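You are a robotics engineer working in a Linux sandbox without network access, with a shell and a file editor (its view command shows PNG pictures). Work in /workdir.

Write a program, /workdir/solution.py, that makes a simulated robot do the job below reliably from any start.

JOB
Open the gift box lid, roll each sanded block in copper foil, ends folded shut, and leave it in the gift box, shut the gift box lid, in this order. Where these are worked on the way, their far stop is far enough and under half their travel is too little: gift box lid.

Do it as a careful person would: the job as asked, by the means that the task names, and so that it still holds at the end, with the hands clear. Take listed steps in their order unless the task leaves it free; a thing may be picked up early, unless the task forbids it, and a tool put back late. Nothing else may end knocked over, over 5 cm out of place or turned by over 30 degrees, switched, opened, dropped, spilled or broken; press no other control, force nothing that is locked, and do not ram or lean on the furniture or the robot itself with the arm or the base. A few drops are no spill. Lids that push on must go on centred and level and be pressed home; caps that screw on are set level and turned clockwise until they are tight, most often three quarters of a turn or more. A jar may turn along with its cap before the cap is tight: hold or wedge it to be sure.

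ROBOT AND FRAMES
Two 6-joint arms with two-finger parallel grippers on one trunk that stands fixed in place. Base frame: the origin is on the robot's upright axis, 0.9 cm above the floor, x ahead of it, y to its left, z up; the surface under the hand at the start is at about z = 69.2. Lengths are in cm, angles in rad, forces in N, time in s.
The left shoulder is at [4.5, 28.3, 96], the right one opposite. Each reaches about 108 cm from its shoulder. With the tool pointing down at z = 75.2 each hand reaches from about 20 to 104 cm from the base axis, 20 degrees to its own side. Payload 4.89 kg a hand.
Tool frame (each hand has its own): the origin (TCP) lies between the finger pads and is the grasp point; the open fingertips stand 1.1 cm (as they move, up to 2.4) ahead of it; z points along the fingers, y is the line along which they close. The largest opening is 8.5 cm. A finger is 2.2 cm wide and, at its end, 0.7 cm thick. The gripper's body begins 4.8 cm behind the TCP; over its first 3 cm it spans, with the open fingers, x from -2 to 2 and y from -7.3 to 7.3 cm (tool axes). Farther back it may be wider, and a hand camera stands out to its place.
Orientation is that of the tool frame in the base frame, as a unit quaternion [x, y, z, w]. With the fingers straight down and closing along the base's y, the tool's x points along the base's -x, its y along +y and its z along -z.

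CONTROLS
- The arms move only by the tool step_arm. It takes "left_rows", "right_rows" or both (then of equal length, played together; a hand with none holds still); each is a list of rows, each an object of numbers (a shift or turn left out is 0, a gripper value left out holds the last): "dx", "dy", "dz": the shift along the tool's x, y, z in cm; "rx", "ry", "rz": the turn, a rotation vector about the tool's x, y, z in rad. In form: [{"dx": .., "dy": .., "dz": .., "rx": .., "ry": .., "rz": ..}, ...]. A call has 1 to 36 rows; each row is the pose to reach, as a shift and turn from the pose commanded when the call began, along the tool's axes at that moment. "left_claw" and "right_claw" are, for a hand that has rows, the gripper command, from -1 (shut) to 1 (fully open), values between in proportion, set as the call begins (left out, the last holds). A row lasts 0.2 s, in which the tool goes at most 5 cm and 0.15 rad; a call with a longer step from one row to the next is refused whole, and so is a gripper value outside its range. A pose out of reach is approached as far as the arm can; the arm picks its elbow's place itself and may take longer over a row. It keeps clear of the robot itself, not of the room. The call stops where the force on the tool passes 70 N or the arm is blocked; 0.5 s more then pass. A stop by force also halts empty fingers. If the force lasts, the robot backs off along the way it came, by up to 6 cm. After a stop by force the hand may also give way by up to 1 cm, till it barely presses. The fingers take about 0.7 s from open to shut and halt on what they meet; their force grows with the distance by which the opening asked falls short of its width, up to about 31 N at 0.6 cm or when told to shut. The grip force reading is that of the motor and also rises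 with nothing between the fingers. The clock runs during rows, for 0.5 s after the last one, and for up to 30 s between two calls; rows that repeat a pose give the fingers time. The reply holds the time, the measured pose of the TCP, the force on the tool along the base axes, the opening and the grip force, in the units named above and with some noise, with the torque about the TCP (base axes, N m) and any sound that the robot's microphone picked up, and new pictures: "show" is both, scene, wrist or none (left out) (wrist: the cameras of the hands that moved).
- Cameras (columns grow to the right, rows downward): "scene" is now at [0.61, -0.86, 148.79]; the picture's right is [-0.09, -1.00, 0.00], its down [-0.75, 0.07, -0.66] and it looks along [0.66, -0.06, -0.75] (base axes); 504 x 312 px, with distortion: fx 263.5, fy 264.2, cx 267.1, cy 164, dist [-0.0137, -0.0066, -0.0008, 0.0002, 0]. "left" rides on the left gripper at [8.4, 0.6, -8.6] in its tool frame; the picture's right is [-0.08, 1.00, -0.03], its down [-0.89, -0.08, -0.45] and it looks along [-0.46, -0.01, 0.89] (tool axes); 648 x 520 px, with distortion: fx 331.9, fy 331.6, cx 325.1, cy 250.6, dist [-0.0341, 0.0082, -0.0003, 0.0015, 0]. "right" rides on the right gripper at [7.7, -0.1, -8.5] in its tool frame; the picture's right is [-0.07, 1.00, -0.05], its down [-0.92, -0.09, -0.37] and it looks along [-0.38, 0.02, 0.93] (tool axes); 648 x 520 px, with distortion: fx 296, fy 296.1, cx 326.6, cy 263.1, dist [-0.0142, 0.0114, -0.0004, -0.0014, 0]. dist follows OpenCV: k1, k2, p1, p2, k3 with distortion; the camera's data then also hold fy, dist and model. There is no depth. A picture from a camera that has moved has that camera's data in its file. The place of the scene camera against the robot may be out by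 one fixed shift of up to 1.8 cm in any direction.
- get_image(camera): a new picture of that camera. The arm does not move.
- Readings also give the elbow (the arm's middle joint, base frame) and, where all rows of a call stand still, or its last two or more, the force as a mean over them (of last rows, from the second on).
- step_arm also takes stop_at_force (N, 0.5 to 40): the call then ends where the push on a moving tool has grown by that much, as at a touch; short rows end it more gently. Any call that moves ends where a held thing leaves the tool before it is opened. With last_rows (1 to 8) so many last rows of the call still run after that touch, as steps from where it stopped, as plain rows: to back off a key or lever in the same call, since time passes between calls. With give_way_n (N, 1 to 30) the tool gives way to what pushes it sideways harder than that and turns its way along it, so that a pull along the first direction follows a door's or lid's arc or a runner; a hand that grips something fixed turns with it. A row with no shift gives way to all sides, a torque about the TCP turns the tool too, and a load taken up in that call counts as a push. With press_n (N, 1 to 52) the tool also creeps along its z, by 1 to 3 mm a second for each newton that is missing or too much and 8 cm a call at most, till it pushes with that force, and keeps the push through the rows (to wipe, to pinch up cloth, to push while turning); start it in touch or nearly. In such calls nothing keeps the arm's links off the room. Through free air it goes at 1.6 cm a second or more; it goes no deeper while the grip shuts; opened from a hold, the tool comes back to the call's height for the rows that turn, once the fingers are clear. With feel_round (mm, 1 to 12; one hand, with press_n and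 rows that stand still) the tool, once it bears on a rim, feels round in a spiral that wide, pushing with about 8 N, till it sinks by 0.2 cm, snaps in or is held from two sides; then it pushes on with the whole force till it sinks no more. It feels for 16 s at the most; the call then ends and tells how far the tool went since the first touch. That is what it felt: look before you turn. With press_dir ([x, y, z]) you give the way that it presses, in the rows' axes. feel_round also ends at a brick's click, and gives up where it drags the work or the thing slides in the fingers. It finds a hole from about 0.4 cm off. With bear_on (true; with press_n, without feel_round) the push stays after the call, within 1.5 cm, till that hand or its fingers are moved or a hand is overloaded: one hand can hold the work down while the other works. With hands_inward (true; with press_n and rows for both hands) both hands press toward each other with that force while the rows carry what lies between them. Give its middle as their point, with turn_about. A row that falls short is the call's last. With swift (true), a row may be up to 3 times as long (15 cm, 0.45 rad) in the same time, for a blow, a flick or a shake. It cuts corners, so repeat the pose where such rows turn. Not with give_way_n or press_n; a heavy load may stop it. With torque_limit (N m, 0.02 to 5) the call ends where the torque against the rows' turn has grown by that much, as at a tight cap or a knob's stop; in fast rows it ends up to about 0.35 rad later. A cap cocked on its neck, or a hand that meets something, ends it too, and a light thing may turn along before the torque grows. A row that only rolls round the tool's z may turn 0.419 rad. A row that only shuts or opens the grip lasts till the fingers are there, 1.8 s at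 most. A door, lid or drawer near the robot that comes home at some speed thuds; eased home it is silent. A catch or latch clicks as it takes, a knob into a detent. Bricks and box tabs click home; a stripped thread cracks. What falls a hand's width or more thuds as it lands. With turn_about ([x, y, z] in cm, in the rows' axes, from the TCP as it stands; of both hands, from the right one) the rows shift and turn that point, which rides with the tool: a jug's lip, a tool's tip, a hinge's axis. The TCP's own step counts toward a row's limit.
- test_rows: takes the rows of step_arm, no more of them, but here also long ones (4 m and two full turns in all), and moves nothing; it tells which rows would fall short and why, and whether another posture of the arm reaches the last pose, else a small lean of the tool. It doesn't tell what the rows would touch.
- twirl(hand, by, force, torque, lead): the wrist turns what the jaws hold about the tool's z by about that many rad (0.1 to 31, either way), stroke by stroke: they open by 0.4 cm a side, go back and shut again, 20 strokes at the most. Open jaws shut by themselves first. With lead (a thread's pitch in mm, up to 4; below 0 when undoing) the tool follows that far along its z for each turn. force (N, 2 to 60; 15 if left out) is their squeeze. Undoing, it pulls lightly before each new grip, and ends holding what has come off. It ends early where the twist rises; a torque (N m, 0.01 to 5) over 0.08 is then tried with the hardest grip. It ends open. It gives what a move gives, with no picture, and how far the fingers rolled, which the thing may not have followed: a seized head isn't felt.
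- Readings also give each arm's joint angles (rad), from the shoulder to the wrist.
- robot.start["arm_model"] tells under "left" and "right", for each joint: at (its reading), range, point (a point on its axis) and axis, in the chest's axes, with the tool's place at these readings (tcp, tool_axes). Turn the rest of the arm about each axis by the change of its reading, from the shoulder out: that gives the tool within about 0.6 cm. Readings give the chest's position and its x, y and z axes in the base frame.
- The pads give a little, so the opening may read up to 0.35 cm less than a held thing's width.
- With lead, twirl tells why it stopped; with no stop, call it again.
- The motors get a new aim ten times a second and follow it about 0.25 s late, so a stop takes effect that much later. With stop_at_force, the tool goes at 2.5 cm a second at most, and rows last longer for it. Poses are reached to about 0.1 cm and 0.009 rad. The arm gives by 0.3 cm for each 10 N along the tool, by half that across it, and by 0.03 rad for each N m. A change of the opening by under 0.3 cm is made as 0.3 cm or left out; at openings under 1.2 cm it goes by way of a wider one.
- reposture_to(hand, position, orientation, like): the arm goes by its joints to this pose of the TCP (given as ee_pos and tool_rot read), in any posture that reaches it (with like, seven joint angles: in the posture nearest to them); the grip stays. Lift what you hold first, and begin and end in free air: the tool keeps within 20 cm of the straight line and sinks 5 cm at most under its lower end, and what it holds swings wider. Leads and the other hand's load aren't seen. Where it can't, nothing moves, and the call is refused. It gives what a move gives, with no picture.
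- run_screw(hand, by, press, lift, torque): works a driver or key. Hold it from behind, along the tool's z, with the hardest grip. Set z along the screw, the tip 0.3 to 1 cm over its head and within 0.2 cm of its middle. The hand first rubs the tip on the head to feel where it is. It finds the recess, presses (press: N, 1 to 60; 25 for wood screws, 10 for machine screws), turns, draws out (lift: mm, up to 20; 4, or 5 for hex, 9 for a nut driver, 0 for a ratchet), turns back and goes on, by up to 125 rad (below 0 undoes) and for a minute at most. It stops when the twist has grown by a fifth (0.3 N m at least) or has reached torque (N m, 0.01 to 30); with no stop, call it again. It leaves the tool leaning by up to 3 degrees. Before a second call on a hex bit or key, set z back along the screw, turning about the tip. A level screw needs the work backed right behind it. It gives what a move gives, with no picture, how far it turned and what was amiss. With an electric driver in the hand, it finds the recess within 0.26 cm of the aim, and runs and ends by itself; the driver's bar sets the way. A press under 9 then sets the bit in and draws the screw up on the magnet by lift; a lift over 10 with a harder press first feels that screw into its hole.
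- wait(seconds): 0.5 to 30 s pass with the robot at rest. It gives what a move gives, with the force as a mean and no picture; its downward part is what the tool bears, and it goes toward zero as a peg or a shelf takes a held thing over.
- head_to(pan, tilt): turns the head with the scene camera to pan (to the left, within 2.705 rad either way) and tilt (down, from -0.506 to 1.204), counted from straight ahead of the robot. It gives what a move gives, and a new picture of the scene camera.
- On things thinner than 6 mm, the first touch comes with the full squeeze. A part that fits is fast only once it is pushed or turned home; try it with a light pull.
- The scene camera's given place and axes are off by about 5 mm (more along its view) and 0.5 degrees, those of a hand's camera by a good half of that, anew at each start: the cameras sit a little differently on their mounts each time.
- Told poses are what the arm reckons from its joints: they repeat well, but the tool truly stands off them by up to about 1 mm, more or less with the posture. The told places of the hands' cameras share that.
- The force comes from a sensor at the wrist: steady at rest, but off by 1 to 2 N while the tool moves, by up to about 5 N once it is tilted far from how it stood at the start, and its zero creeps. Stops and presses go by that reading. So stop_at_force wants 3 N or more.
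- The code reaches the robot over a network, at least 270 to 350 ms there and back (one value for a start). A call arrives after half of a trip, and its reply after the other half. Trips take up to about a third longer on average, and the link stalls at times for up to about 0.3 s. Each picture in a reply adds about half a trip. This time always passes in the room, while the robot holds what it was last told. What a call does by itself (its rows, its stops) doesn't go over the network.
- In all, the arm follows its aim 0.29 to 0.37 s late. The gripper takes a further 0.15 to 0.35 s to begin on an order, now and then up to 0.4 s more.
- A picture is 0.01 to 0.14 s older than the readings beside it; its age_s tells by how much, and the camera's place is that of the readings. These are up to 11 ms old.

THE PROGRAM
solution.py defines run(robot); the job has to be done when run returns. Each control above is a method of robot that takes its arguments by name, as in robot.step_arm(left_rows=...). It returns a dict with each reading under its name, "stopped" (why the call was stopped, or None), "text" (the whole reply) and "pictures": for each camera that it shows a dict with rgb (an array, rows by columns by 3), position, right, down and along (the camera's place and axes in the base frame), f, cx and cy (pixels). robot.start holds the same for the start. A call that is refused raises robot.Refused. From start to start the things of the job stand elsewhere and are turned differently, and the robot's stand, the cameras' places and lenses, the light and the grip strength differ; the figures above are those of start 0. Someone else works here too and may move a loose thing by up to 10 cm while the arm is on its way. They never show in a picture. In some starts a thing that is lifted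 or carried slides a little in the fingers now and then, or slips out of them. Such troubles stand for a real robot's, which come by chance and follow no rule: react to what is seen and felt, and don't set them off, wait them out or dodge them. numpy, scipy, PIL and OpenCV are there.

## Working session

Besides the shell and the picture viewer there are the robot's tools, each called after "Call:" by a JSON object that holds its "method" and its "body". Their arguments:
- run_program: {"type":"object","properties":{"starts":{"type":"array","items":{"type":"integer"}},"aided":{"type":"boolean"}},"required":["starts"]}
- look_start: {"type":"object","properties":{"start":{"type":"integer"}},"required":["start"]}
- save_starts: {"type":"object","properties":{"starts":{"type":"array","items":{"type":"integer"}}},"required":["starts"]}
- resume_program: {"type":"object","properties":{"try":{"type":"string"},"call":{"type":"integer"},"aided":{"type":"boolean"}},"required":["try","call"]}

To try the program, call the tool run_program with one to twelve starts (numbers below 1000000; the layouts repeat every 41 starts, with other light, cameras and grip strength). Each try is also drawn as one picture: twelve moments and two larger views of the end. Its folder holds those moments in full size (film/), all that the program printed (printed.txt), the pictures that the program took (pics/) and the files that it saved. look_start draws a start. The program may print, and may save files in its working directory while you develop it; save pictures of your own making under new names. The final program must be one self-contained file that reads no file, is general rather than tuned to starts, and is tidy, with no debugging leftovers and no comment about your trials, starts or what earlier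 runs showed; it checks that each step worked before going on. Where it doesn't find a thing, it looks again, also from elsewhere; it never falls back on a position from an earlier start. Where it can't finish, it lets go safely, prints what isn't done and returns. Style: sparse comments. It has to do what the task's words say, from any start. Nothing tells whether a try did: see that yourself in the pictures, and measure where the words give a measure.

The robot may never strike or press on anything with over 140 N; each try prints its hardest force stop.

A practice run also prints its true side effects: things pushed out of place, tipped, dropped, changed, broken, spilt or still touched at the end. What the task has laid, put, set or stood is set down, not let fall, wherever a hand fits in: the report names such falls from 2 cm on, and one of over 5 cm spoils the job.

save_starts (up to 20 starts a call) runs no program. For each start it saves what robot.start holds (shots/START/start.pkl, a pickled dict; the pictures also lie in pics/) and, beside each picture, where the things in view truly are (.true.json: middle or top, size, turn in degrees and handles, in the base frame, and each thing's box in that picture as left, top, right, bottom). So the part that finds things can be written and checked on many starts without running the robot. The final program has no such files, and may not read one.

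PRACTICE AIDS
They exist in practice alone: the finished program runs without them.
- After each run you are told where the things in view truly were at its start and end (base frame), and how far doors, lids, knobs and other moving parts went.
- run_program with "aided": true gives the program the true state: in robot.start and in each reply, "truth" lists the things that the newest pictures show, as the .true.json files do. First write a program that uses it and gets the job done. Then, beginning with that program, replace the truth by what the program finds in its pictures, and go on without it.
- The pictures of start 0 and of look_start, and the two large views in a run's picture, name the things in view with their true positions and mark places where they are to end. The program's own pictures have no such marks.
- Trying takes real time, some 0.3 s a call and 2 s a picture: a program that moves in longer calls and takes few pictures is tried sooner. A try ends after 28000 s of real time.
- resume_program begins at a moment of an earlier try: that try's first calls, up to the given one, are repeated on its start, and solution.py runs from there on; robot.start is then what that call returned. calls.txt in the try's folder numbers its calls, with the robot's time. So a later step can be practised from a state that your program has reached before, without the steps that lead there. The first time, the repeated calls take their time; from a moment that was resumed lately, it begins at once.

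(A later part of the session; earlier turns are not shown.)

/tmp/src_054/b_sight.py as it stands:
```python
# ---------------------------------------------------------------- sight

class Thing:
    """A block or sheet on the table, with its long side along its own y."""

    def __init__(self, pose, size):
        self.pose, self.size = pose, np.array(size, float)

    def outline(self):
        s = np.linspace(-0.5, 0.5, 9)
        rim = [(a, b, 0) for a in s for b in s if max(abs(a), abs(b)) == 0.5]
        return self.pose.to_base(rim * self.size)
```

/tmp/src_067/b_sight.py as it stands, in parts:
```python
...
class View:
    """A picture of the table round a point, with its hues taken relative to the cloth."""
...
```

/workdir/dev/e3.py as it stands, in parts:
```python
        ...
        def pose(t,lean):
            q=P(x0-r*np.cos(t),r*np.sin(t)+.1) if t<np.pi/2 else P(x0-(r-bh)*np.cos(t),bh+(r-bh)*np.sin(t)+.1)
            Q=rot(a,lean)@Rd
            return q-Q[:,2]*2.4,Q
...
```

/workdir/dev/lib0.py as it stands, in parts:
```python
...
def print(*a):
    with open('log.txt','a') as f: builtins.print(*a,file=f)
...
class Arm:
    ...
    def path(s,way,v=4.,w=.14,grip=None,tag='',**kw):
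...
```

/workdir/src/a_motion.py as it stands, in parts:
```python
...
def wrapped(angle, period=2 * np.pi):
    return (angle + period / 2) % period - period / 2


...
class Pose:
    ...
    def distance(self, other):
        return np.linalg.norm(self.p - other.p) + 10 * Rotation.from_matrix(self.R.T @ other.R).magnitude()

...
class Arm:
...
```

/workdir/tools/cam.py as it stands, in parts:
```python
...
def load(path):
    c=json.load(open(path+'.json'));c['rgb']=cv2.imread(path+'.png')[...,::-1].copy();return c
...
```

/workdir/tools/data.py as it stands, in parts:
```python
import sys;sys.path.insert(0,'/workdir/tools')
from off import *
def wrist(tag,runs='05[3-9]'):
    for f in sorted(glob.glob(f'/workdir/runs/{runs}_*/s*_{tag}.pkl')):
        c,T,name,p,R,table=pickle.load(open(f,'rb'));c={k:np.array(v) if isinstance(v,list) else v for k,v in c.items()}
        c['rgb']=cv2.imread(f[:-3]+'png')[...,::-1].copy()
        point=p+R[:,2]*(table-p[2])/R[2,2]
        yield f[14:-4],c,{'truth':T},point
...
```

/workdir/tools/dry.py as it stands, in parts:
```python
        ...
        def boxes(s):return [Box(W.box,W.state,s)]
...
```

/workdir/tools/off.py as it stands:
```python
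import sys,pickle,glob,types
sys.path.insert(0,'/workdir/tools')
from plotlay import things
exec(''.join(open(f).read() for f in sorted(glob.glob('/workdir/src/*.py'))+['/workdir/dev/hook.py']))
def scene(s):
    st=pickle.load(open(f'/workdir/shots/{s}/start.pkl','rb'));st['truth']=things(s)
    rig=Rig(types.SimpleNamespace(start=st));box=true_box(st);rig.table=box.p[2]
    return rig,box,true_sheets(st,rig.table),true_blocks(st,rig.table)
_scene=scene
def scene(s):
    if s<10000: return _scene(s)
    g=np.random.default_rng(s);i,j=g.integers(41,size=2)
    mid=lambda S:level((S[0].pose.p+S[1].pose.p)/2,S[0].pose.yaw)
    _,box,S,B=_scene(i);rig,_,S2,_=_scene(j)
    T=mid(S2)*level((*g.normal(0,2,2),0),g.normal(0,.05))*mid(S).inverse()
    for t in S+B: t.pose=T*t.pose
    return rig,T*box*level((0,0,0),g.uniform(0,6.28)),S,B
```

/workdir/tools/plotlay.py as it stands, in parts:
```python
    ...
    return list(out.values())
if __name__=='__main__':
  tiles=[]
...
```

View /tmp/m.png

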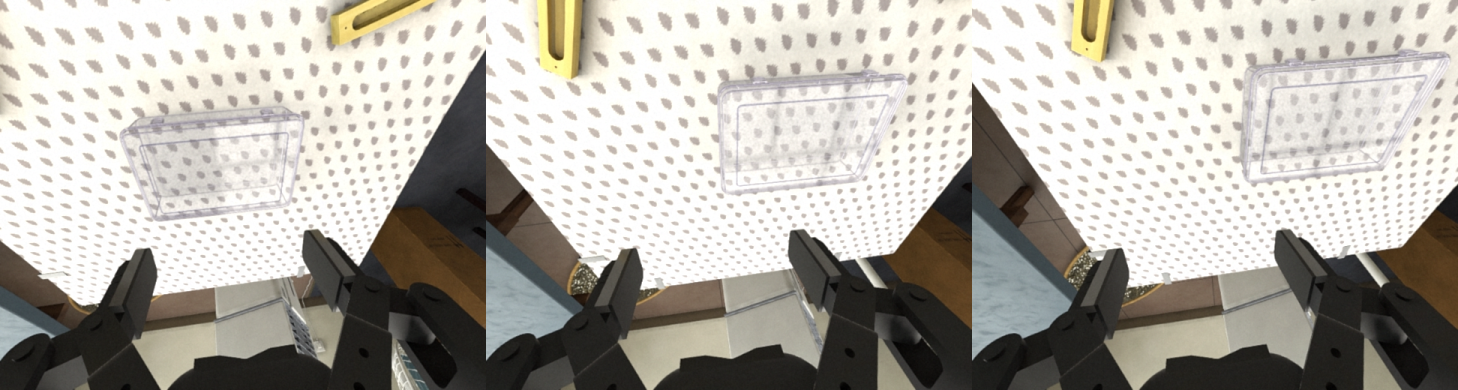

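```bash
cd /workdir
cat > tools/boxtest.py <<'E'
# box finder under extra gain / cast: true-fit score vs best score on wrong places
import sys;sys.path.insert(0,'/workdir/tools')
from data import *
import json,os,off
def items():
    if os.path.exists('/tmp/boxset.pkl'): return pickle.load(open('/tmp/boxset.pkl','rb'))
    out=[]
    for runs in('058','067'):
        for f,c,T,pt in wrist('box',runs):
            v=View(c,pt);b=v.boxes()
            if b and b[0].distance(pt)<4.5 and max(x[0] for x in v.fits)>62: out.append((f,{k:x for k,x in c.items() if k!='rgb'},pt,b[0].pose.p,b[0].pose.yaw,STATES.index(b[0].state)))
    pickle.dump(out,open('/tmp/boxset.pkl','wb'));return out
def spoil(rgb,level,cast,g):
    m=np.median(rgb[100:330,150:500].reshape(-1,3),0)
    return np.uint8((rgb*(level/m.mean())*(1+cast*np.array([1,0,-1.]))).clip(0,255))
if __name__=='__main__':
    I=items();g=np.random.default_rng(1);print(len(I))
    for level_ in map(float,sys.argv[2:]):
        R=[]
        for k in np.random.default_rng(0).permutation(len(I))[:int(sys.argv[1])]:
            f,c,pt,p,yaw,st=I[k];rgb=cv2.imread('/workdir/runs/'+f+'.png')[...,::-1];cast=g.uniform(-.03,.03)
            v=View({**c,'rgb':spoil(rgb,level_,cast,g) if level_ else rgb.copy()},pt);b=v.boxes();sc,pose,s=max(v.fits,key=lambda x:x[0])
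            wrong=max([x[0] for x in v.fits if np.linalg.norm(x[1].p-p)>3]+[0])
            ok=bool(b) and b[0].distance(p)<.8 and abs(wrapped(b[0].pose.yaw-yaw,np.pi))<.06 and max(1,STATES.index(s))==max(1,st)
            R.append((ok,bool(b) and not ok,ok and abs(wrapped(b[0].pose.yaw-yaw))>1,sc,wrong))
        R=np.array(R);print(level_,'ok/false/flipped',R[:,:3].sum(0),'score',np.percentile(R[:,3],(0,10,50)).round(),'wrong',np.percentile(R[:,4],(50,90,100)).round(),flush=True)
E
time python3 tools/boxtest.py 40 0 225 245 265; python3 - <<'E'
import cv2,glob,numpy as np
L=[]
for d in sorted(glob.glob('/workdir/runs/06[79]_*')+glob.glob('/workdir/runs/058_*')):
    for c in('left','right'):
        F=sorted(glob.glob(d+f'/pics/*{c}.png'))[-4:]
        L.append((max(np.percentile(cv2.imread(f)[100:330,150:500].mean(2),60) for f in F),d[14:]+c[0]))
print(sorted(round(l) for l,_ in L),sorted(L)[-4:])
E
```

```text
199
0.0 ok/false/flipped [40.  0.  0.] score [ 67.  84. 112.] wrong [34. 44. 60.]
225.0 ok/false/flipped [32.  7.  0.] score [ 26.  69. 108.] wrong [ 46.  77. 117.]
245.0 ok/false/flipped [28.  8.  0.] score [20. 46. 86.] wrong [47. 65. 90.]
265.0 ok/false/flipped [22. 12.  1.] score [ 1. 29. 73.] wrong [ 59.  88. 124.]
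[139, 146, 152, 153, 153, 160, 163, 164, 168, 168, 169, 170, 171, 172, 175, 176, 180, 182, 183, 184, 185, 186, 186, 187, 188, 191, 191, 192, 194, 196, 196, 199, 199, 200, 202, 204, 206, 207, 207, 208, 209, 210, 212, 212, 212, 214, 218, 219, 220, 221, 222, 223, 223, 224, 224, 227, 229, 244, 251, 253, 253, 253, 253, 255] [(np.float64(253.0), '069_start2054l'), (np.float64(253.0), '069_start2054r'), (np.float64(253.33333333333334), '058_start1033l'), (np.float64(255.0), '058_start16r')]
real	5m13.754s
user	5m11.425s
sys	0m1.461s
```

```bash
cd /workdir && wc -l src/*.py && cat tools/build.sh && cat src/a_motion.py
```

```text
  301 src/a_motion.py
  320 src/b_sight.py
  236 src/c_box.py
  316 src/d_wrap.py
  145 src/e_main.py
 1318 total
#!/bin/sh
cd /workdir; cat src/*.py "$@" > solution.py; python3 -m py_compile solution.py
"""Opens the gift box, rolls each block in a sheet of foil, packs it and shuts the box."""
import contextlib
import itertools

import cv2
import numpy as np
from scipy import ndimage
from scipy.optimize import minimize
from scipy.spatial.transform import Rotation

X, Y, UP = np.eye(3)
QUARTER = np.pi / 2
WIDE = 8.5
PAD = np.array([1.1, 0.5])  # half section of the shut fingertips
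CLEAR = 13.0                # travel height over the table


class Trouble(Exception):
    """A step did not work."""


# ---------------------------------------------------------------- geometry

def unit(v):
    return np.asarray(v, float) / np.linalg.norm(v)


def turn(axis, angle):
    return Rotation.from_rotvec(np.asarray(axis, float) * angle).as_matrix()


def wrapped(angle, period=2 * np.pi):
    return (angle + period / 2) % period - period / 2


def heading(v):
    return np.arctan2(v[1], v[0])


def steps(first, last, count):
    return np.linspace(first, last, count + 1)[1:]


class Pose:
    def __init__(self, p=(0, 0, 0), R=np.eye(3)):
        self.p, self.R = np.array(p, float), R

    def __mul__(self, other):
        return Pose(self.p + self.R @ other.p, self.R @ other.R)

    def __add__(self, shift):
        return Pose(self.p + shift, self.R)

    def inverse(self):
        return Pose(-self.p @ self.R, self.R.T)

    def to_base(self, points):
        return np.asarray(points) @ self.R.T + self.p

    def to_own(self, points):
        return (np.asarray(points) - self.p) @ self.R

    def back(self, distance):
        return self + self.R[:, 2] * -distance

    def toward(self, other, share):
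        twist = Rotation.from_matrix(self.R.T @ other.R).as_rotvec()
        return Pose(self.p + (other.p - self.p) * share, self.R @ turn(twist, share))

    def distance(self, other):
        return np.linalg.norm(self.p - other.p) + 10 * Rotation.from_matrix(self.R.T @ other.R).magnitude()

    @property
    def yaw(self):
        return heading(self.R[:, 0])


def level(p, yaw):
    return Pose(p, turn(UP, yaw))


def aim(along, camera):
    """Tool axes with the fingers along one direction and the camera toward another."""
    z = unit(along)
    x = unit(camera - z * (camera @ z))
    return np.column_stack([x, np.cross(z, x), z])


def leaning(side, outward, forward=0.0):
    """Tool axes with the camera toward +-y, tilted out to that side and then forward."""
    return turn(Y, forward) @ aim(-UP - Y * side * np.tan(outward), Y * side)


def tip(opening=0.0):
    """How far the fingertips stand ahead of the TCP."""
    return np.sqrt(5.75 ** 2 - (opening / 2 - 0.55) ** 2) - 3.3


def fingertip(point, R, facing=-UP):
    """Pose in which the shut fingertips meet a surface at this point."""
    corner = PAD * np.clip(20 * (facing @ R)[:2], -1, 1)
    return Pose(point - R @ [*corner, tip()], R)


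def outside(points, pose, low, high):
    """Least level distance of points from a rectangle, negative within it."""
    own = pose.to_own(points)[..., :2]
    over = np.maximum(np.subtract(low, own), own - high)
    return (np.linalg.norm(np.maximum(over, 0), axis=-1) + np.minimum(over.max(-1), 0)).min()


def inside(points, polygon):
    """Least level distance of points from a polygon's rim, negative outside it."""
    return min(cv2.pointPolygonTest(np.float32(polygon), (float(x), float(y)), True) for x, y, _ in points)


# ---------------------------------------------------------------- arms

class Arm:
    def __init__(self, rig, name, side):
        self.rig, self.name, self.side = rig, name, side
        start = rig.robot.start
        model = start["arm_model"][name]
        joints, across = np.array(model["point"]), unit(model["axis"][1])
        links = np.linalg.norm(np.cross(np.diff(joints[[1, 3, 4]], axis=0), across), axis=1)
        hand = model["tcp"] - joints[5]
        self.shoulder = joints[0] + start["chest position"]
        self.offset = (joints[5] - joints[0]) @ across
        self.length = links.sum()
        self.wrist = abs(hand @ model["axis"][5])
        self.hand = hand @ model["tool_axes"][2]
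        self.read(start)
        self.goal, self.grip = self.pose, WIDE

    def read(self, reply):
        axes = Rotation.from_quat(reply[self.name + "_tool_rot"]).as_matrix()
        self.pose = Pose(reply[self.name + "_ee_pos"], axes)
        self.force = np.array(reply[self.name + "_force"])
        self.opening = reply[self.name + "_gripper_width"]
        self.squeeze = reply[self.name + "_grip_force"]
        self.loaded = self.squeeze > 2 and self.opening > 1.2

    def posture(self, pose):
        """Wrist roll at this pose, and the least room left to any limit (about cm)."""
        centre = pose.back(self.hand).p - self.shoulder
        swing = heading(centre) - np.arcsin(np.clip(self.offset / np.hypot(*centre[:2]), -1, 1))
        across = np.array([-np.sin(swing), np.cos(swing), 0])
        link = np.cross(pose.R[:, 2], across)
        forearm_end = centre - unit(link) * self.wrist - across * self.offset
        roll = np.arctan2(link @ pose.R[:, 1], -link @ pose.R[:, 0])
        height = min(centre[2], forearm_end[2]) + self.shoulder[2] - self.rig.table
        off_body = min(np.hypot(*centre[:2]) - 27, max(forearm_end[0] - 15, forearm_end[2] + 7))
        return roll, min(self.length - 0.5 - np.linalg.norm(forearm_end), 2 * (height - 7.5), off_body,
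                         30 * (3.0 - abs(roll)), 30 * (np.linalg.norm(link) - 0.3))

    def room(self, *poses):
        return min(self.posture(pose)[1] for pose in poses)

    def swing(self, first, last):
        """Poses from one to another that keep the wrist roll within its range."""
        roll = self.posture(last)[0] - self.posture(first)[0]
        unrolled = last * level((0, 0, 0), -roll)
        return [first.toward(unrolled, s) * level((0, 0, 0), roll * s) for s in steps(0, 1, 4)]

    def above(self, pose, height):
        """The pose raised to a height over the table, or as near to it as the arm gets."""
        rise = max(0, self.rig.table + height - pose.p[2])
        while rise > 2 and self.room(pose + UP * rise) < min(0, self.room(pose)):
            rise -= 2
        return pose + UP * rise

    def route(self, target, height=CLEAR):
        """Up, across at a safe height and more slowly down to the target."""
        first, last = self.above(self.goal, height), self.above(target, height)
        sinking = steps(0, 1, int(last.distance(target) / 3) + 1)
        return [first, *self.swing(first, last), *(last.toward(target, s) for s in sinking)]

    def rows(self, way, speed):
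        """Splits a way into rows. A number in it stands for so many rows at rest."""
        poses = [self.goal]
        for target in way:
            last = poses[-1]
            if isinstance(target, int):
                poses += [last] * target
                continue
            angle = Rotation.from_matrix(last.R.T @ target.R).magnitude()
            count = int(np.ceil(max(np.linalg.norm(target.p - last.p) / speed, angle / 0.14) - 1e-3))
            poses += [last.toward(target, s) for s in steps(0, 1, count)]
        return poses[1:] or poses

    def move(self, *way, grip=None, **options):
        return self.rig.move({self: way}, {self: grip}, **options)

    def travel(self, target, height=CLEAR, grip=None):
        """Goes to the target while the other arm makes way."""
        other = self.rig.other(self)
        ways = {self: self.route(target, height)}
        limit = max(other.side * pose.p[1] for pose in (target, target.back(self.hand))) + 24
        nearest = min(other.side * pose.p[1] for pose in (other.goal, other.goal.back(self.hand)))
        if nearest < limit - 1:
            spot = np.clip(other.goal.p[0], 48, 60), other.side * max(limit, 22), self.rig.table + height + 4
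            ways[other] = other.route(Pose(spot, leaning(other.side, 0)), height)
            ways[self].insert(1, min(int((limit - nearest) / 3), 8))
        self.rig.move(ways, {self: grip})

    def touch(self, direction, depth, force=3.0):
        """Creeps along a direction and tells whether something was met."""
        return bool(self.move(self.goal + direction * depth, speed=0.12, stop_at_force=force))

    def clasp(self, width):
        """Closes bit by bit till it holds lightly, since foil does not bear a hard grip."""
        for grip in np.arange(width - 0.3, 0.9, -0.32):
            self.move(grip=grip)
            if self.squeeze > 6:
                break

    def press(self, force):
        self.move(8, press_n=force, bear_on=True, press_dir=(-UP @ self.goal.R).tolist())

    def ease_off(self):
        self.move(self.goal + UP * 6, speed=0.8)
        self.goal = self.pose


class Rig:
    def __init__(self, robot):
        self.robot = robot
        self.table = 69.5
        self.clicks = 0
        self.arms = self.left, self.right = Arm(self, "left", 1), Arm(self, "right", -1)

    def other(self, arm):
        return self.right if arm is self.left else self.left

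    def nearer(self, point):
        return self.left if point[1] > 0 else self.right

    def move(self, ways, grips={}, speed=4.5, **options):
        """Plays the arms' ways together. Returns the reason of a stop that was asked for."""
        poses = {arm: arm.rows(way, speed) for arm, way in ways.items()}
        count = max(map(len, poses.values()))
        poses = {arm: way + way[-1:] * (count - len(way)) for arm, way in poses.items()}
        done = halts = 0
        while done < count:
            parts = {arm: way[done:done + 36] for arm, way in poses.items()}
            stopped = self.step(parts, grips, options)
            if not stopped:
                done += 36
            elif "left the tool" in stopped and halts < 4:
                # Foil that slips off a finger ends the call too; the grip is checked later on.
                halts += 1
                done += int(np.argmin(sum(np.array([pose.distance(arm.goal) for pose in part])
                                          for arm, part in parts.items())))
                self.move({arm: [way[done]] for arm, way in poses.items()}, grips, speed)
            elif "stop_at_force" in options and "limit" not in stopped:
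                return stopped
            else:
                raise Trouble(stopped)
        return None

    def step(self, parts, grips, options):
        call = dict(options)
        for arm, part in parts.items():
            own = [arm.goal.inverse() * pose for pose in part]
            values = [[*pose.p, *Rotation.from_matrix(pose.R).as_rotvec()] for pose in own]
            call[arm.name + "_rows"] = [dict(zip(("dx", "dy", "dz", "rx", "ry", "rz"), map(float, row)))
                                        for row in values]
            if grips.get(arm) is not None:
                arm.grip = grips[arm]
                call[arm.name + "_claw"] = float(np.clip(2 * arm.grip / WIDE - 1, -1, 1))
        try:
            reply = self.robot.step_arm(**call)
        except self.robot.Refused as refusal:
            raise Trouble(str(refusal)) from refusal
        for arm in self.arms:
            arm.read(reply)
        self.clicks += "click" in reply["text"]
        short = [arm for arm, part in parts.items()
                 if arm.name + " hand out of reach" in reply["text"] and arm.pose.distance(part[-1]) > 1.5]
        for arm, part in parts.items():
            # Rows are relative, so the reckoned goal is drawn to the reading after each long free move.
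            free = arm.goal.distance(part[-1]) > 5 and np.linalg.norm(arm.force) < 7
            arm.goal = part[-1].toward(arm.pose, 1 if reply["stopped"] or arm in short else 0.7 * free)
        if short and not reply["stopped"]:
            raise Trouble("a pose is out of reach")
        return reply["stopped"]

    def both(self, way_of, grip=None, **options):
        return self.move({arm: way_of(arm) for arm in self.arms}, dict.fromkeys(self.arms, grip), **options)

    def withdraw(self):
        """Sets down what the hands hold, lets go and lifts them clear."""
        for arm in self.arms:
            with contextlib.suppress(Trouble):
                if arm.loaded:
                    arm.move(arm.goal + UP * (self.table + tip() - arm.goal.p[2]), speed=0.4, stop_at_force=6)
            with contextlib.suppress(Trouble):
                free = arm.goal.back(3)
                arm.move(3, free, arm.above(free, 20), speed=2.5, grip=arm.opening + 1.2 * (arm.opening > 0.1))
```

```bash
cd /workdir && cat src/b_sight.py
```

```text
# ---------------------------------------------------------------- sight

BLOCK_SHAPE = 0.216  # width to length
BLOCK_HEIGHT = 1.8
# Box frame: origin under its middle, x toward the hinge, z up.
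HALF = (6.68, 9.92)
HINGE = np.array([6.9, 0, 4.67])
LID_DEPTH, LID_LENGTH, LID_TRAVEL = 1.3, 13.7, 3.05
TAB_SIDE = 6.1
SLUMPED = 1.18  # tilt at which the box rests on its fallen lid
# The ways the box can rest, as its tilt and the lid's angle.
SHUT, AJAR, OPEN, ON_BACK, ON_LID = STATES = (0, 0), (0, 0.05), (0, LID_TRAVEL), (QUARTER, 0), (SLUMPED, 2.02)


class Thing:
    """A block, sheet or parcel on the table, with its long side along its own y."""

    def __init__(self, pose, size):
        self.pose, self.size = pose, np.array(size, float)

    def distance(self, point):
        return np.hypot(*(self.pose.p - point)[:2])

    def outline(self):
        s = np.linspace(-0.5, 0.5, 9)
        rim = [(a, b, 0) for a in s for b in s if max(abs(a), abs(b)) == 0.5]
        return self.pose.to_base(rim * self.size)


class Box(Thing):
    def __init__(self, pose, state, view):
        super().__init__(pose, (2 * HALF[0], 2 * HALF[1], 2))
        self.state, self.filled = state, view.covered(self)


def grid(middle, half, step):
    s = np.arange(-half, half + step / 2, step)
    return middle + np.stack(np.meshgrid(s, s, [0], indexing="ij"), -1)[:, :, 0]


def about(point, angle):
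    return Pose(point, turn(Y, angle)) * Pose(-point)


def wireframe(state):
    """Points on the lines of the clear box that show up bluish: its rims and the grooves in floor and lid."""
    def ring(x, y, z):
        along_x = [(a, b, z) for a in np.linspace(1 - x, x - 1, 9) for b in (-y, y)]
        return np.array(along_x + [(a, b, z) for a in (-x, x) for b in np.linspace(1 - y, y - 1, 14)])

    tilt, angle = state
    lid = np.vstack([ring(5.12, 8.26, 5.5), ring(6.88, 10.15, 4.85)][:2 if angle > 1 else 1])
    base = np.vstack([ring(6.77, 10.07, 4.65), ring(6.35, 9.68, 0.2), ring(5.33, 8.69, 0)])
    return about(X * HALF[0], tilt).to_base(np.vstack([base, about(HINGE, angle).to_base(lid)]))


class View:
    """A picture of the table round a point, with its hues taken relative to the cloth."""

    def __init__(self, picture, point, shift=0.0):
        self.picture, self.point = picture, point
        self.camera = Pose(picture["position"], np.column_stack([picture[k] for k in ("right", "down", "along")]))
        self.camera += shift
        self.drop = self.camera.p[2] - point[2]
        r, g, b = np.log(cv2.GaussianBlur(np.float32(picture["rgb"]), (0, 0), 0.7) + 6).transpose(2, 0, 1)
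        tones = np.stack([g, r - g, b - (r + g) / 2])
        seen = np.array([self.sample(tone, grid(point, 25, 0.7)).ravel() for tone in tones])
        pale = seen[:, (seen[0] > 0) & (abs(seen[1:]) < 0.25).all(0)]
        cloth = np.median(pale[:, pale[0] >= np.median(pale[0])], axis=1)
        self.light, self.red, self.blue = light, red, blue = tones - cloth[:, None, None]
        self.exposure = np.exp(cloth[0] + cloth[1] / 2 + cloth[2])
        self.copper = (red > 0.27) & (red > -0.45 * blue)
        self.wood = (blue < np.interp(self.drop, (30, 75), (-0.17, -0.1))) & (red < -0.42 * blue) & (light > -1.5)
        self.cloth = (abs(red) < 0.07) & (abs(blue - 0.06) < 0.14) & (light > -0.8)
        self.tint = np.where(self.cloth, blue, 0)

    def pixels(self, points):
        own = self.camera.to_own(points)
        x, y = own[..., 0] / own[..., 2], own[..., 1] / own[..., 2]
        k1, k2, p1, p2, _ = self.picture["dist"]
        r = np.minimum(x * x + y * y, 2.5)
        gain = 1 + k1 * r + k2 * r * r + 2 * (p1 * y + p2 * x)
        return np.stack([self.picture["fy"] * (y * gain + p1 * r) + self.picture["cy"],
                         self.picture["f"] * (x * gain + p2 * r) + self.picture["cx"]])

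    def sample(self, image, points):
        return ndimage.map_coordinates(np.asarray(image, np.float32), self.pixels(points), order=1)

    def things(self, mask, height, least, most):
        """The patches of a mask, as cuboids of this height, whose width and length lie within bounds."""
        drop = self.drop
        points = grid(self.point + UP * height, 0.9 * drop, drop / 350)
        plan = cv2.morphologyEx(np.uint8(self.sample(mask, points) > 0.5), cv2.MORPH_OPEN, np.ones((5, 5)))
        found = []
        for contour in cv2.findContours(plan, cv2.RETR_EXTERNAL, cv2.CHAIN_APPROX_NONE)[0]:
            rim = points[contour[:, 0, 1], contour[:, 0, 0]]
            _, sides, angle = cv2.minAreaRect(np.float32(rim[:, :2]))
            frame = level(self.camera.p - UP * drop, wrapped(np.radians(angle) + QUARTER * (sides[0] > sides[1]), np.pi))
            own = frame.to_own(rim)[:, :2]
            # A side that faces the camera shows down to its lower edge.
            low, high = own.min(0), own.max(0)
            low, high = np.maximum(low, low * drop / (drop - height)), np.minimum(high, high * drop / (drop - height))
            if all(least < high - low) and all(high - low < most):
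                found.append(Thing(frame * Pose((*(low + high) / 2, 0)), (*high - low, height)))
        return found

    def sheets(self):
        return self.things(self.copper, 0.1, (14.5, 16.5), (19.5, 21.5))

    def blocks(self):
        found = self.things(self.wood, BLOCK_HEIGHT, (1.2, 9.5), (4.8, 15.5))
        for block in found:
            width, length, _ = block.size
            sides = BLOCK_SHAPE * length, length, BLOCK_HEIGHT
            block.size[:] = sides if width > 0.88 * sides[0] else sides[::-1]
        return found

    def parcels(self):
        return self.things(self.copper, 2.0, (1.5, 10), (8, 24))

    def covered(self, thing):
        """The share of a thing's top that shows foil."""
        return self.sample(self.copper, thing.pose.to_base(grid(UP, 0.45, 0.05) * thing.size)).mean()

    def lines(self):
        """How much each pixel looks like a line of the box."""
        lines = cv2.morphologyEx(self.tint, cv2.MORPH_TOPHAT, np.ones((13, 13)))
        lines = np.minimum((lines - np.median(lines[self.cloth])) / 0.05, 1) - 0.15
        return np.float32(lines * ndimage.binary_erosion(self.cloth, iterations=2))

    def match(self, lines, wires, yaws):
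        """The level pose near the point in which the wires best lie on the lines, after how well they do."""
        step, half, middle = 0.2, 40, self.point + UP * HINGE[2]
        plan = np.pad(cv2.GaussianBlur(self.sample(lines, grid(middle, half, step)), (0, 0), 1.2), 1)
        shifts, corner, options = np.arange(-13, 13.1, 0.5), middle - self.camera.p - (half, half, 0), []
        for yaw in yaws:
            rays = level(self.point, yaw).to_base(wires) - self.camera.p
            cells = ((rays[:, :2, None] + shifts) * corner[2] / rays[:, 2:, None] - corner[:2, None]) / step
            cells = np.clip(cells + 1.5, 0, len(plan) - 1).astype(int)
            scores = plan[cells[:, 0, :, None], cells[:, 1, None, :]].sum(0)
            options.append((scores.max(), *shifts[[*np.unravel_index(scores.argmax(), scores.shape)]], 0, yaw))

        def misfit(v):
            return 20 * v[2] ** 4 - self.sample(lines, level(self.point + v[:3], v[3]).to_base(wires)).sum()

        guess = np.array(max(options)[1:])
        simplex = [guess, *guess + np.diag((0.2, 0.2, 0.3, 0.03))]
        fit = minimize(misfit, guess, method="Nelder-Mead", tol=0.005, options={"initial_simplex": simplex})
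        return -fit.fun, level(self.point + (*fit.x[:2], 0), fit.x[3])

    def tabs(self, box):
        """How clearly the lid's two tabs show at the front of a box in this pose."""
        spots = np.array(list(itertools.product([-7.15], (-6.3, -5.9, -5.5, 5.5, 5.9, 6.3), (3.4, 4, 4.6))))
        tints = [self.sample(self.tint, box.to_base(spots + Y * aside)).mean() for aside in (-1.8, 0, 1.8)]
        return tints[1] - (tints[0] + tints[2]) / 2

    def boxes(self):
        lines, yaws = self.lines(), np.linspace(-QUARTER, QUARTER, 40)
        fits = [(*self.match(lines, wireframe(state), yaws + half_turn), state)
                for state in STATES for half_turn in (0, np.pi)]
        self.fits = fits
        score, pose, state = max(fits, key=lambda fit: fit[0])
        if state in (SHUT, AJAR):
            pose = max(pose, pose * level((0, 0, 0), np.pi), key=self.tabs)
        return [Box(pose, state, self)] if score > 40 else []

    def table_top(self):
        """The corners of the cloth."""
        points = grid(self.point, 65, 0.5)
        cloth = self.sample(self.cloth & (self.light > -0.45), points) > 0.9
        depth = ndimage.distance_transform_edt(ndimage.binary_fill_holes(ndimage.binary_closing(cloth, iterations=4)))
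        radius = 0.7 * depth.max()
        body = points[ndimage.distance_transform_edt(depth < radius) <= radius]
        frame = level(self.point, np.radians(cv2.minAreaRect(np.float32(body[:, :2]))[2]))
        (x0, y0, _), (x1, y1, _) = np.percentile(frame.to_own(body), (0.3, 99.7), axis=0)
        return frame.to_base([(x0, y0, 0), (x1, y0, 0), (x1, y1, 0), (x0, y1, 0)])[:, :2]

    def bluish_places(self, top):
        """Where on the table the box may be, the likeliest place first."""
        points = grid(self.point + UP * 3, 65, 0.5)
        corners = np.int32((top - points[0, 0, :2]) / 0.5)
        within = cv2.fillPoly(np.zeros(points.shape[:2], np.uint8), [corners], 1).T
        bare = (ndimage.binary_erosion(self.sample(self.cloth, points) > 0.9, iterations=3)
                & ndimage.binary_erosion(within, iterations=12))
        tint = self.sample(self.tint, points) * bare
        near, far = (ndimage.gaussian_filter(tint, size) / (ndimage.gaussian_filter(1.0 * bare, size) + 1e-6)
                     for size in (2.5, 20))
        tint = np.where(bare, near - far, 1)
        bluish = ndimage.gaussian_filter(np.minimum(ndimage.white_tophat(tint, 45), 0.1) * bare, 10)
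        peaks = (bluish == ndimage.maximum_filter(bluish, 25)) & (bluish > 0)
        return list(points[peaks][np.argsort(-bluish[peaks])][:5])


def nearest(things, point, reach=np.inf):
    return sorted((thing for thing in things if thing.distance(point) < reach), key=lambda thing: thing.distance(point))


class Eye:
    def __init__(self, rig):
        self.rig = rig
        self.mount = {arm: np.zeros(3) for arm in rig.arms}
        self.glare = dict.fromkeys(rig.arms, 0)
        self.top = None

    def picture(self, camera):
        return self.rig.robot.get_image(camera=camera)["pictures"][camera]

    def overview(self, pan=None):
        """A view from the head; given a pan, with the hands out of the way."""
        if pan is not None:
            self.rig.both(lambda arm: arm.route(Pose((42, 38 * arm.side, self.rig.table + 30), aim(-UP, -X))))
            self.rig.robot.head_to(pan=pan, tilt=0.85)
        return View(self.picture("scene"), np.array([70, 0, self.rig.table]))

    def look(self, point, distance, yaw=0.0, arms=None):
        """A view from the hand that is best placed for it and not dazzled."""
        options = []
        for arm, lean in itertools.product(arms or self.rig.arms, (0, 0.25, 0.5, 0.75, 1)):
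            pose = Pose(point, turn(Y, -lean) @ turn(UP, yaw) @ aim(-UP, -X)).back(distance)
            cost = 20 * (lean + max(0, 1 - arm.room(pose))) + 0.2 * arm.goal.distance(pose)
            options.append((cost + self.glare[arm] - 0.5 * arm.side * point[1], arm, pose))
        _, arm, pose = min(options, key=lambda option: option[0])
        if arm.goal.distance(pose) > 4 or arm.opening < WIDE - 1:
            arm.travel(pose, grip=WIDE)
        view = View(self.picture(arm.name), point, arm.pose.R @ self.mount[arm])
        self.glare[arm] = max(0, view.exposure - 200)
        return view

    def survey(self):
        """Finds the table's height and the things on it."""
        views = []
        for pan in (None, 0.0, 0.35, -0.35):
            view = self.overview(pan)
            top = view.table_top()
            sheets, blocks = ([thing for thing in kind(view) if inside([thing.pose.p], top) > 2]
                              for kind in (View.sheets, View.blocks))
            views.append((sheets, blocks, top, view))
            if len(sheets) == len(blocks) > 1:
                break
        sheets, blocks, self.top, view = max(views, key=lambda seen: len(seen[0]) * len(seen[1]))
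        if not sheets or not blocks:
            raise Trouble("the foil or the blocks are not found")
        places = view.bluish_places(self.top)
        self.feel_table(max(sheets, key=lambda sheet: sheet.pose.p[1]))
        for arm in self.rig.arms:
            self.calibrate(arm, max(sheets, key=lambda sheet: arm.side * sheet.pose.p[1]))
        rough, sheets = sheets[0], [self.find_sheet(sheet) for sheet in sheets]
        self.top += (sheets[0].pose.p - rough.pose.p)[:2]
        return sheets, [self.find_block(block.pose) for block in blocks], self.find(View.boxes, places, 22)

    def feel_table(self, sheet):
        arm = self.rig.nearer(sheet.pose.p)
        arm.travel(fingertip(sheet.pose.p + UP * 3, leaning(arm.side, 0)), grip=0)
        if not arm.touch(-UP, 6):
            raise Trouble("the table is not met")
        self.rig.table = arm.pose.p[2] - tip() + 0.05

    def on_table(self, point):
        return np.array([*point[:2], self.rig.table])

    def calibrate(self, arm, sheet):
        """Finds where a hand's camera truly sits, from views of one sheet that have to agree."""
        middle = self.on_table(sheet.pose.p)
        rows = [np.eye(5, 6) * 0.05]
        for yaw, aside in ((-arm.side * QUARTER, 0), (0, 6 * arm.side), (0, -6 * arm.side)):
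            view = self.look(middle + sheet.pose.R[:, 1] * aside, 21, sheet.pose.yaw + yaw, [arm])
            for seen in nearest(view.sheets(), middle, 8):
                middle = seen.pose.p if len(rows) == 1 else middle
                ray = seen.pose.p - view.camera.p
                effect = np.c_[np.eye(2), -ray[:2] / ray[2]] @ arm.pose.R
                rows.append(np.c_[effect, np.eye(2), (middle - seen.pose.p)[:2]])
        rows = np.vstack(rows)
        mount = np.linalg.lstsq(rows[:, :5], rows[:, 5], rcond=None)[0][:3]
        if np.linalg.norm(mount) < 1.8:
            self.mount[arm] = mount

    def lookouts(self, kind, places):
        """The places close up, then from higher up and from the sides, then what the head sees."""
        for rise, aside in ((0, 0), (12, 0), (4, 9), (4, -9)):
            yield from ((place + Y * aside, rise) for place in places[:None if not rise else 1])
        view = self.overview(0.0)
        if kind is View.boxes:
            yield from ((place, 4) for place in view.bluish_places(self.top))
        else:
            yield from ((thing.pose.p, 0) for thing in nearest(kind(view), places[0])
                        if inside([thing.pose.p], self.top) > 0)

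    def find(self, kind, places, distance=18):
        """Searches till a thing of this kind is seen close up and in the middle of the view."""
        for point, rise in self.lookouts(kind, places):
            for _ in range(3):
                seen = nearest(kind(self.look(self.on_table(point), distance + rise)), point, 13)
                if not seen:
                    break
                if not rise and seen[0].distance(point) < 4.5:
                    return seen[0]
                point, rise = seen[0].pose.p, 0
        raise Trouble("a thing is not found any more")

    def find_box(self, *poses):
        return self.find(View.boxes, [pose.p for pose in poses], 22)

    def find_block(self, *poses):
        return self.find(View.blocks, [pose.p for pose in poses])

    def find_sheet(self, sheet):
        return self.find_foil(View.sheets, sheet)

    def find_foil(self, kind, foil):
        """Foil that touches other foil has no outline of its own; it then only has to cover its place."""
        def seen(view):
            found = kind(view)
            return [foil] if not nearest(found, foil.pose.p, 13) and view.covered(foil) > 0.9 else found

        return self.find(seen, [foil.pose.p])

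    def foil_at(self, pose, size):
        return self.look(self.on_table(pose.p), 18).covered(Thing(pose, size))
```

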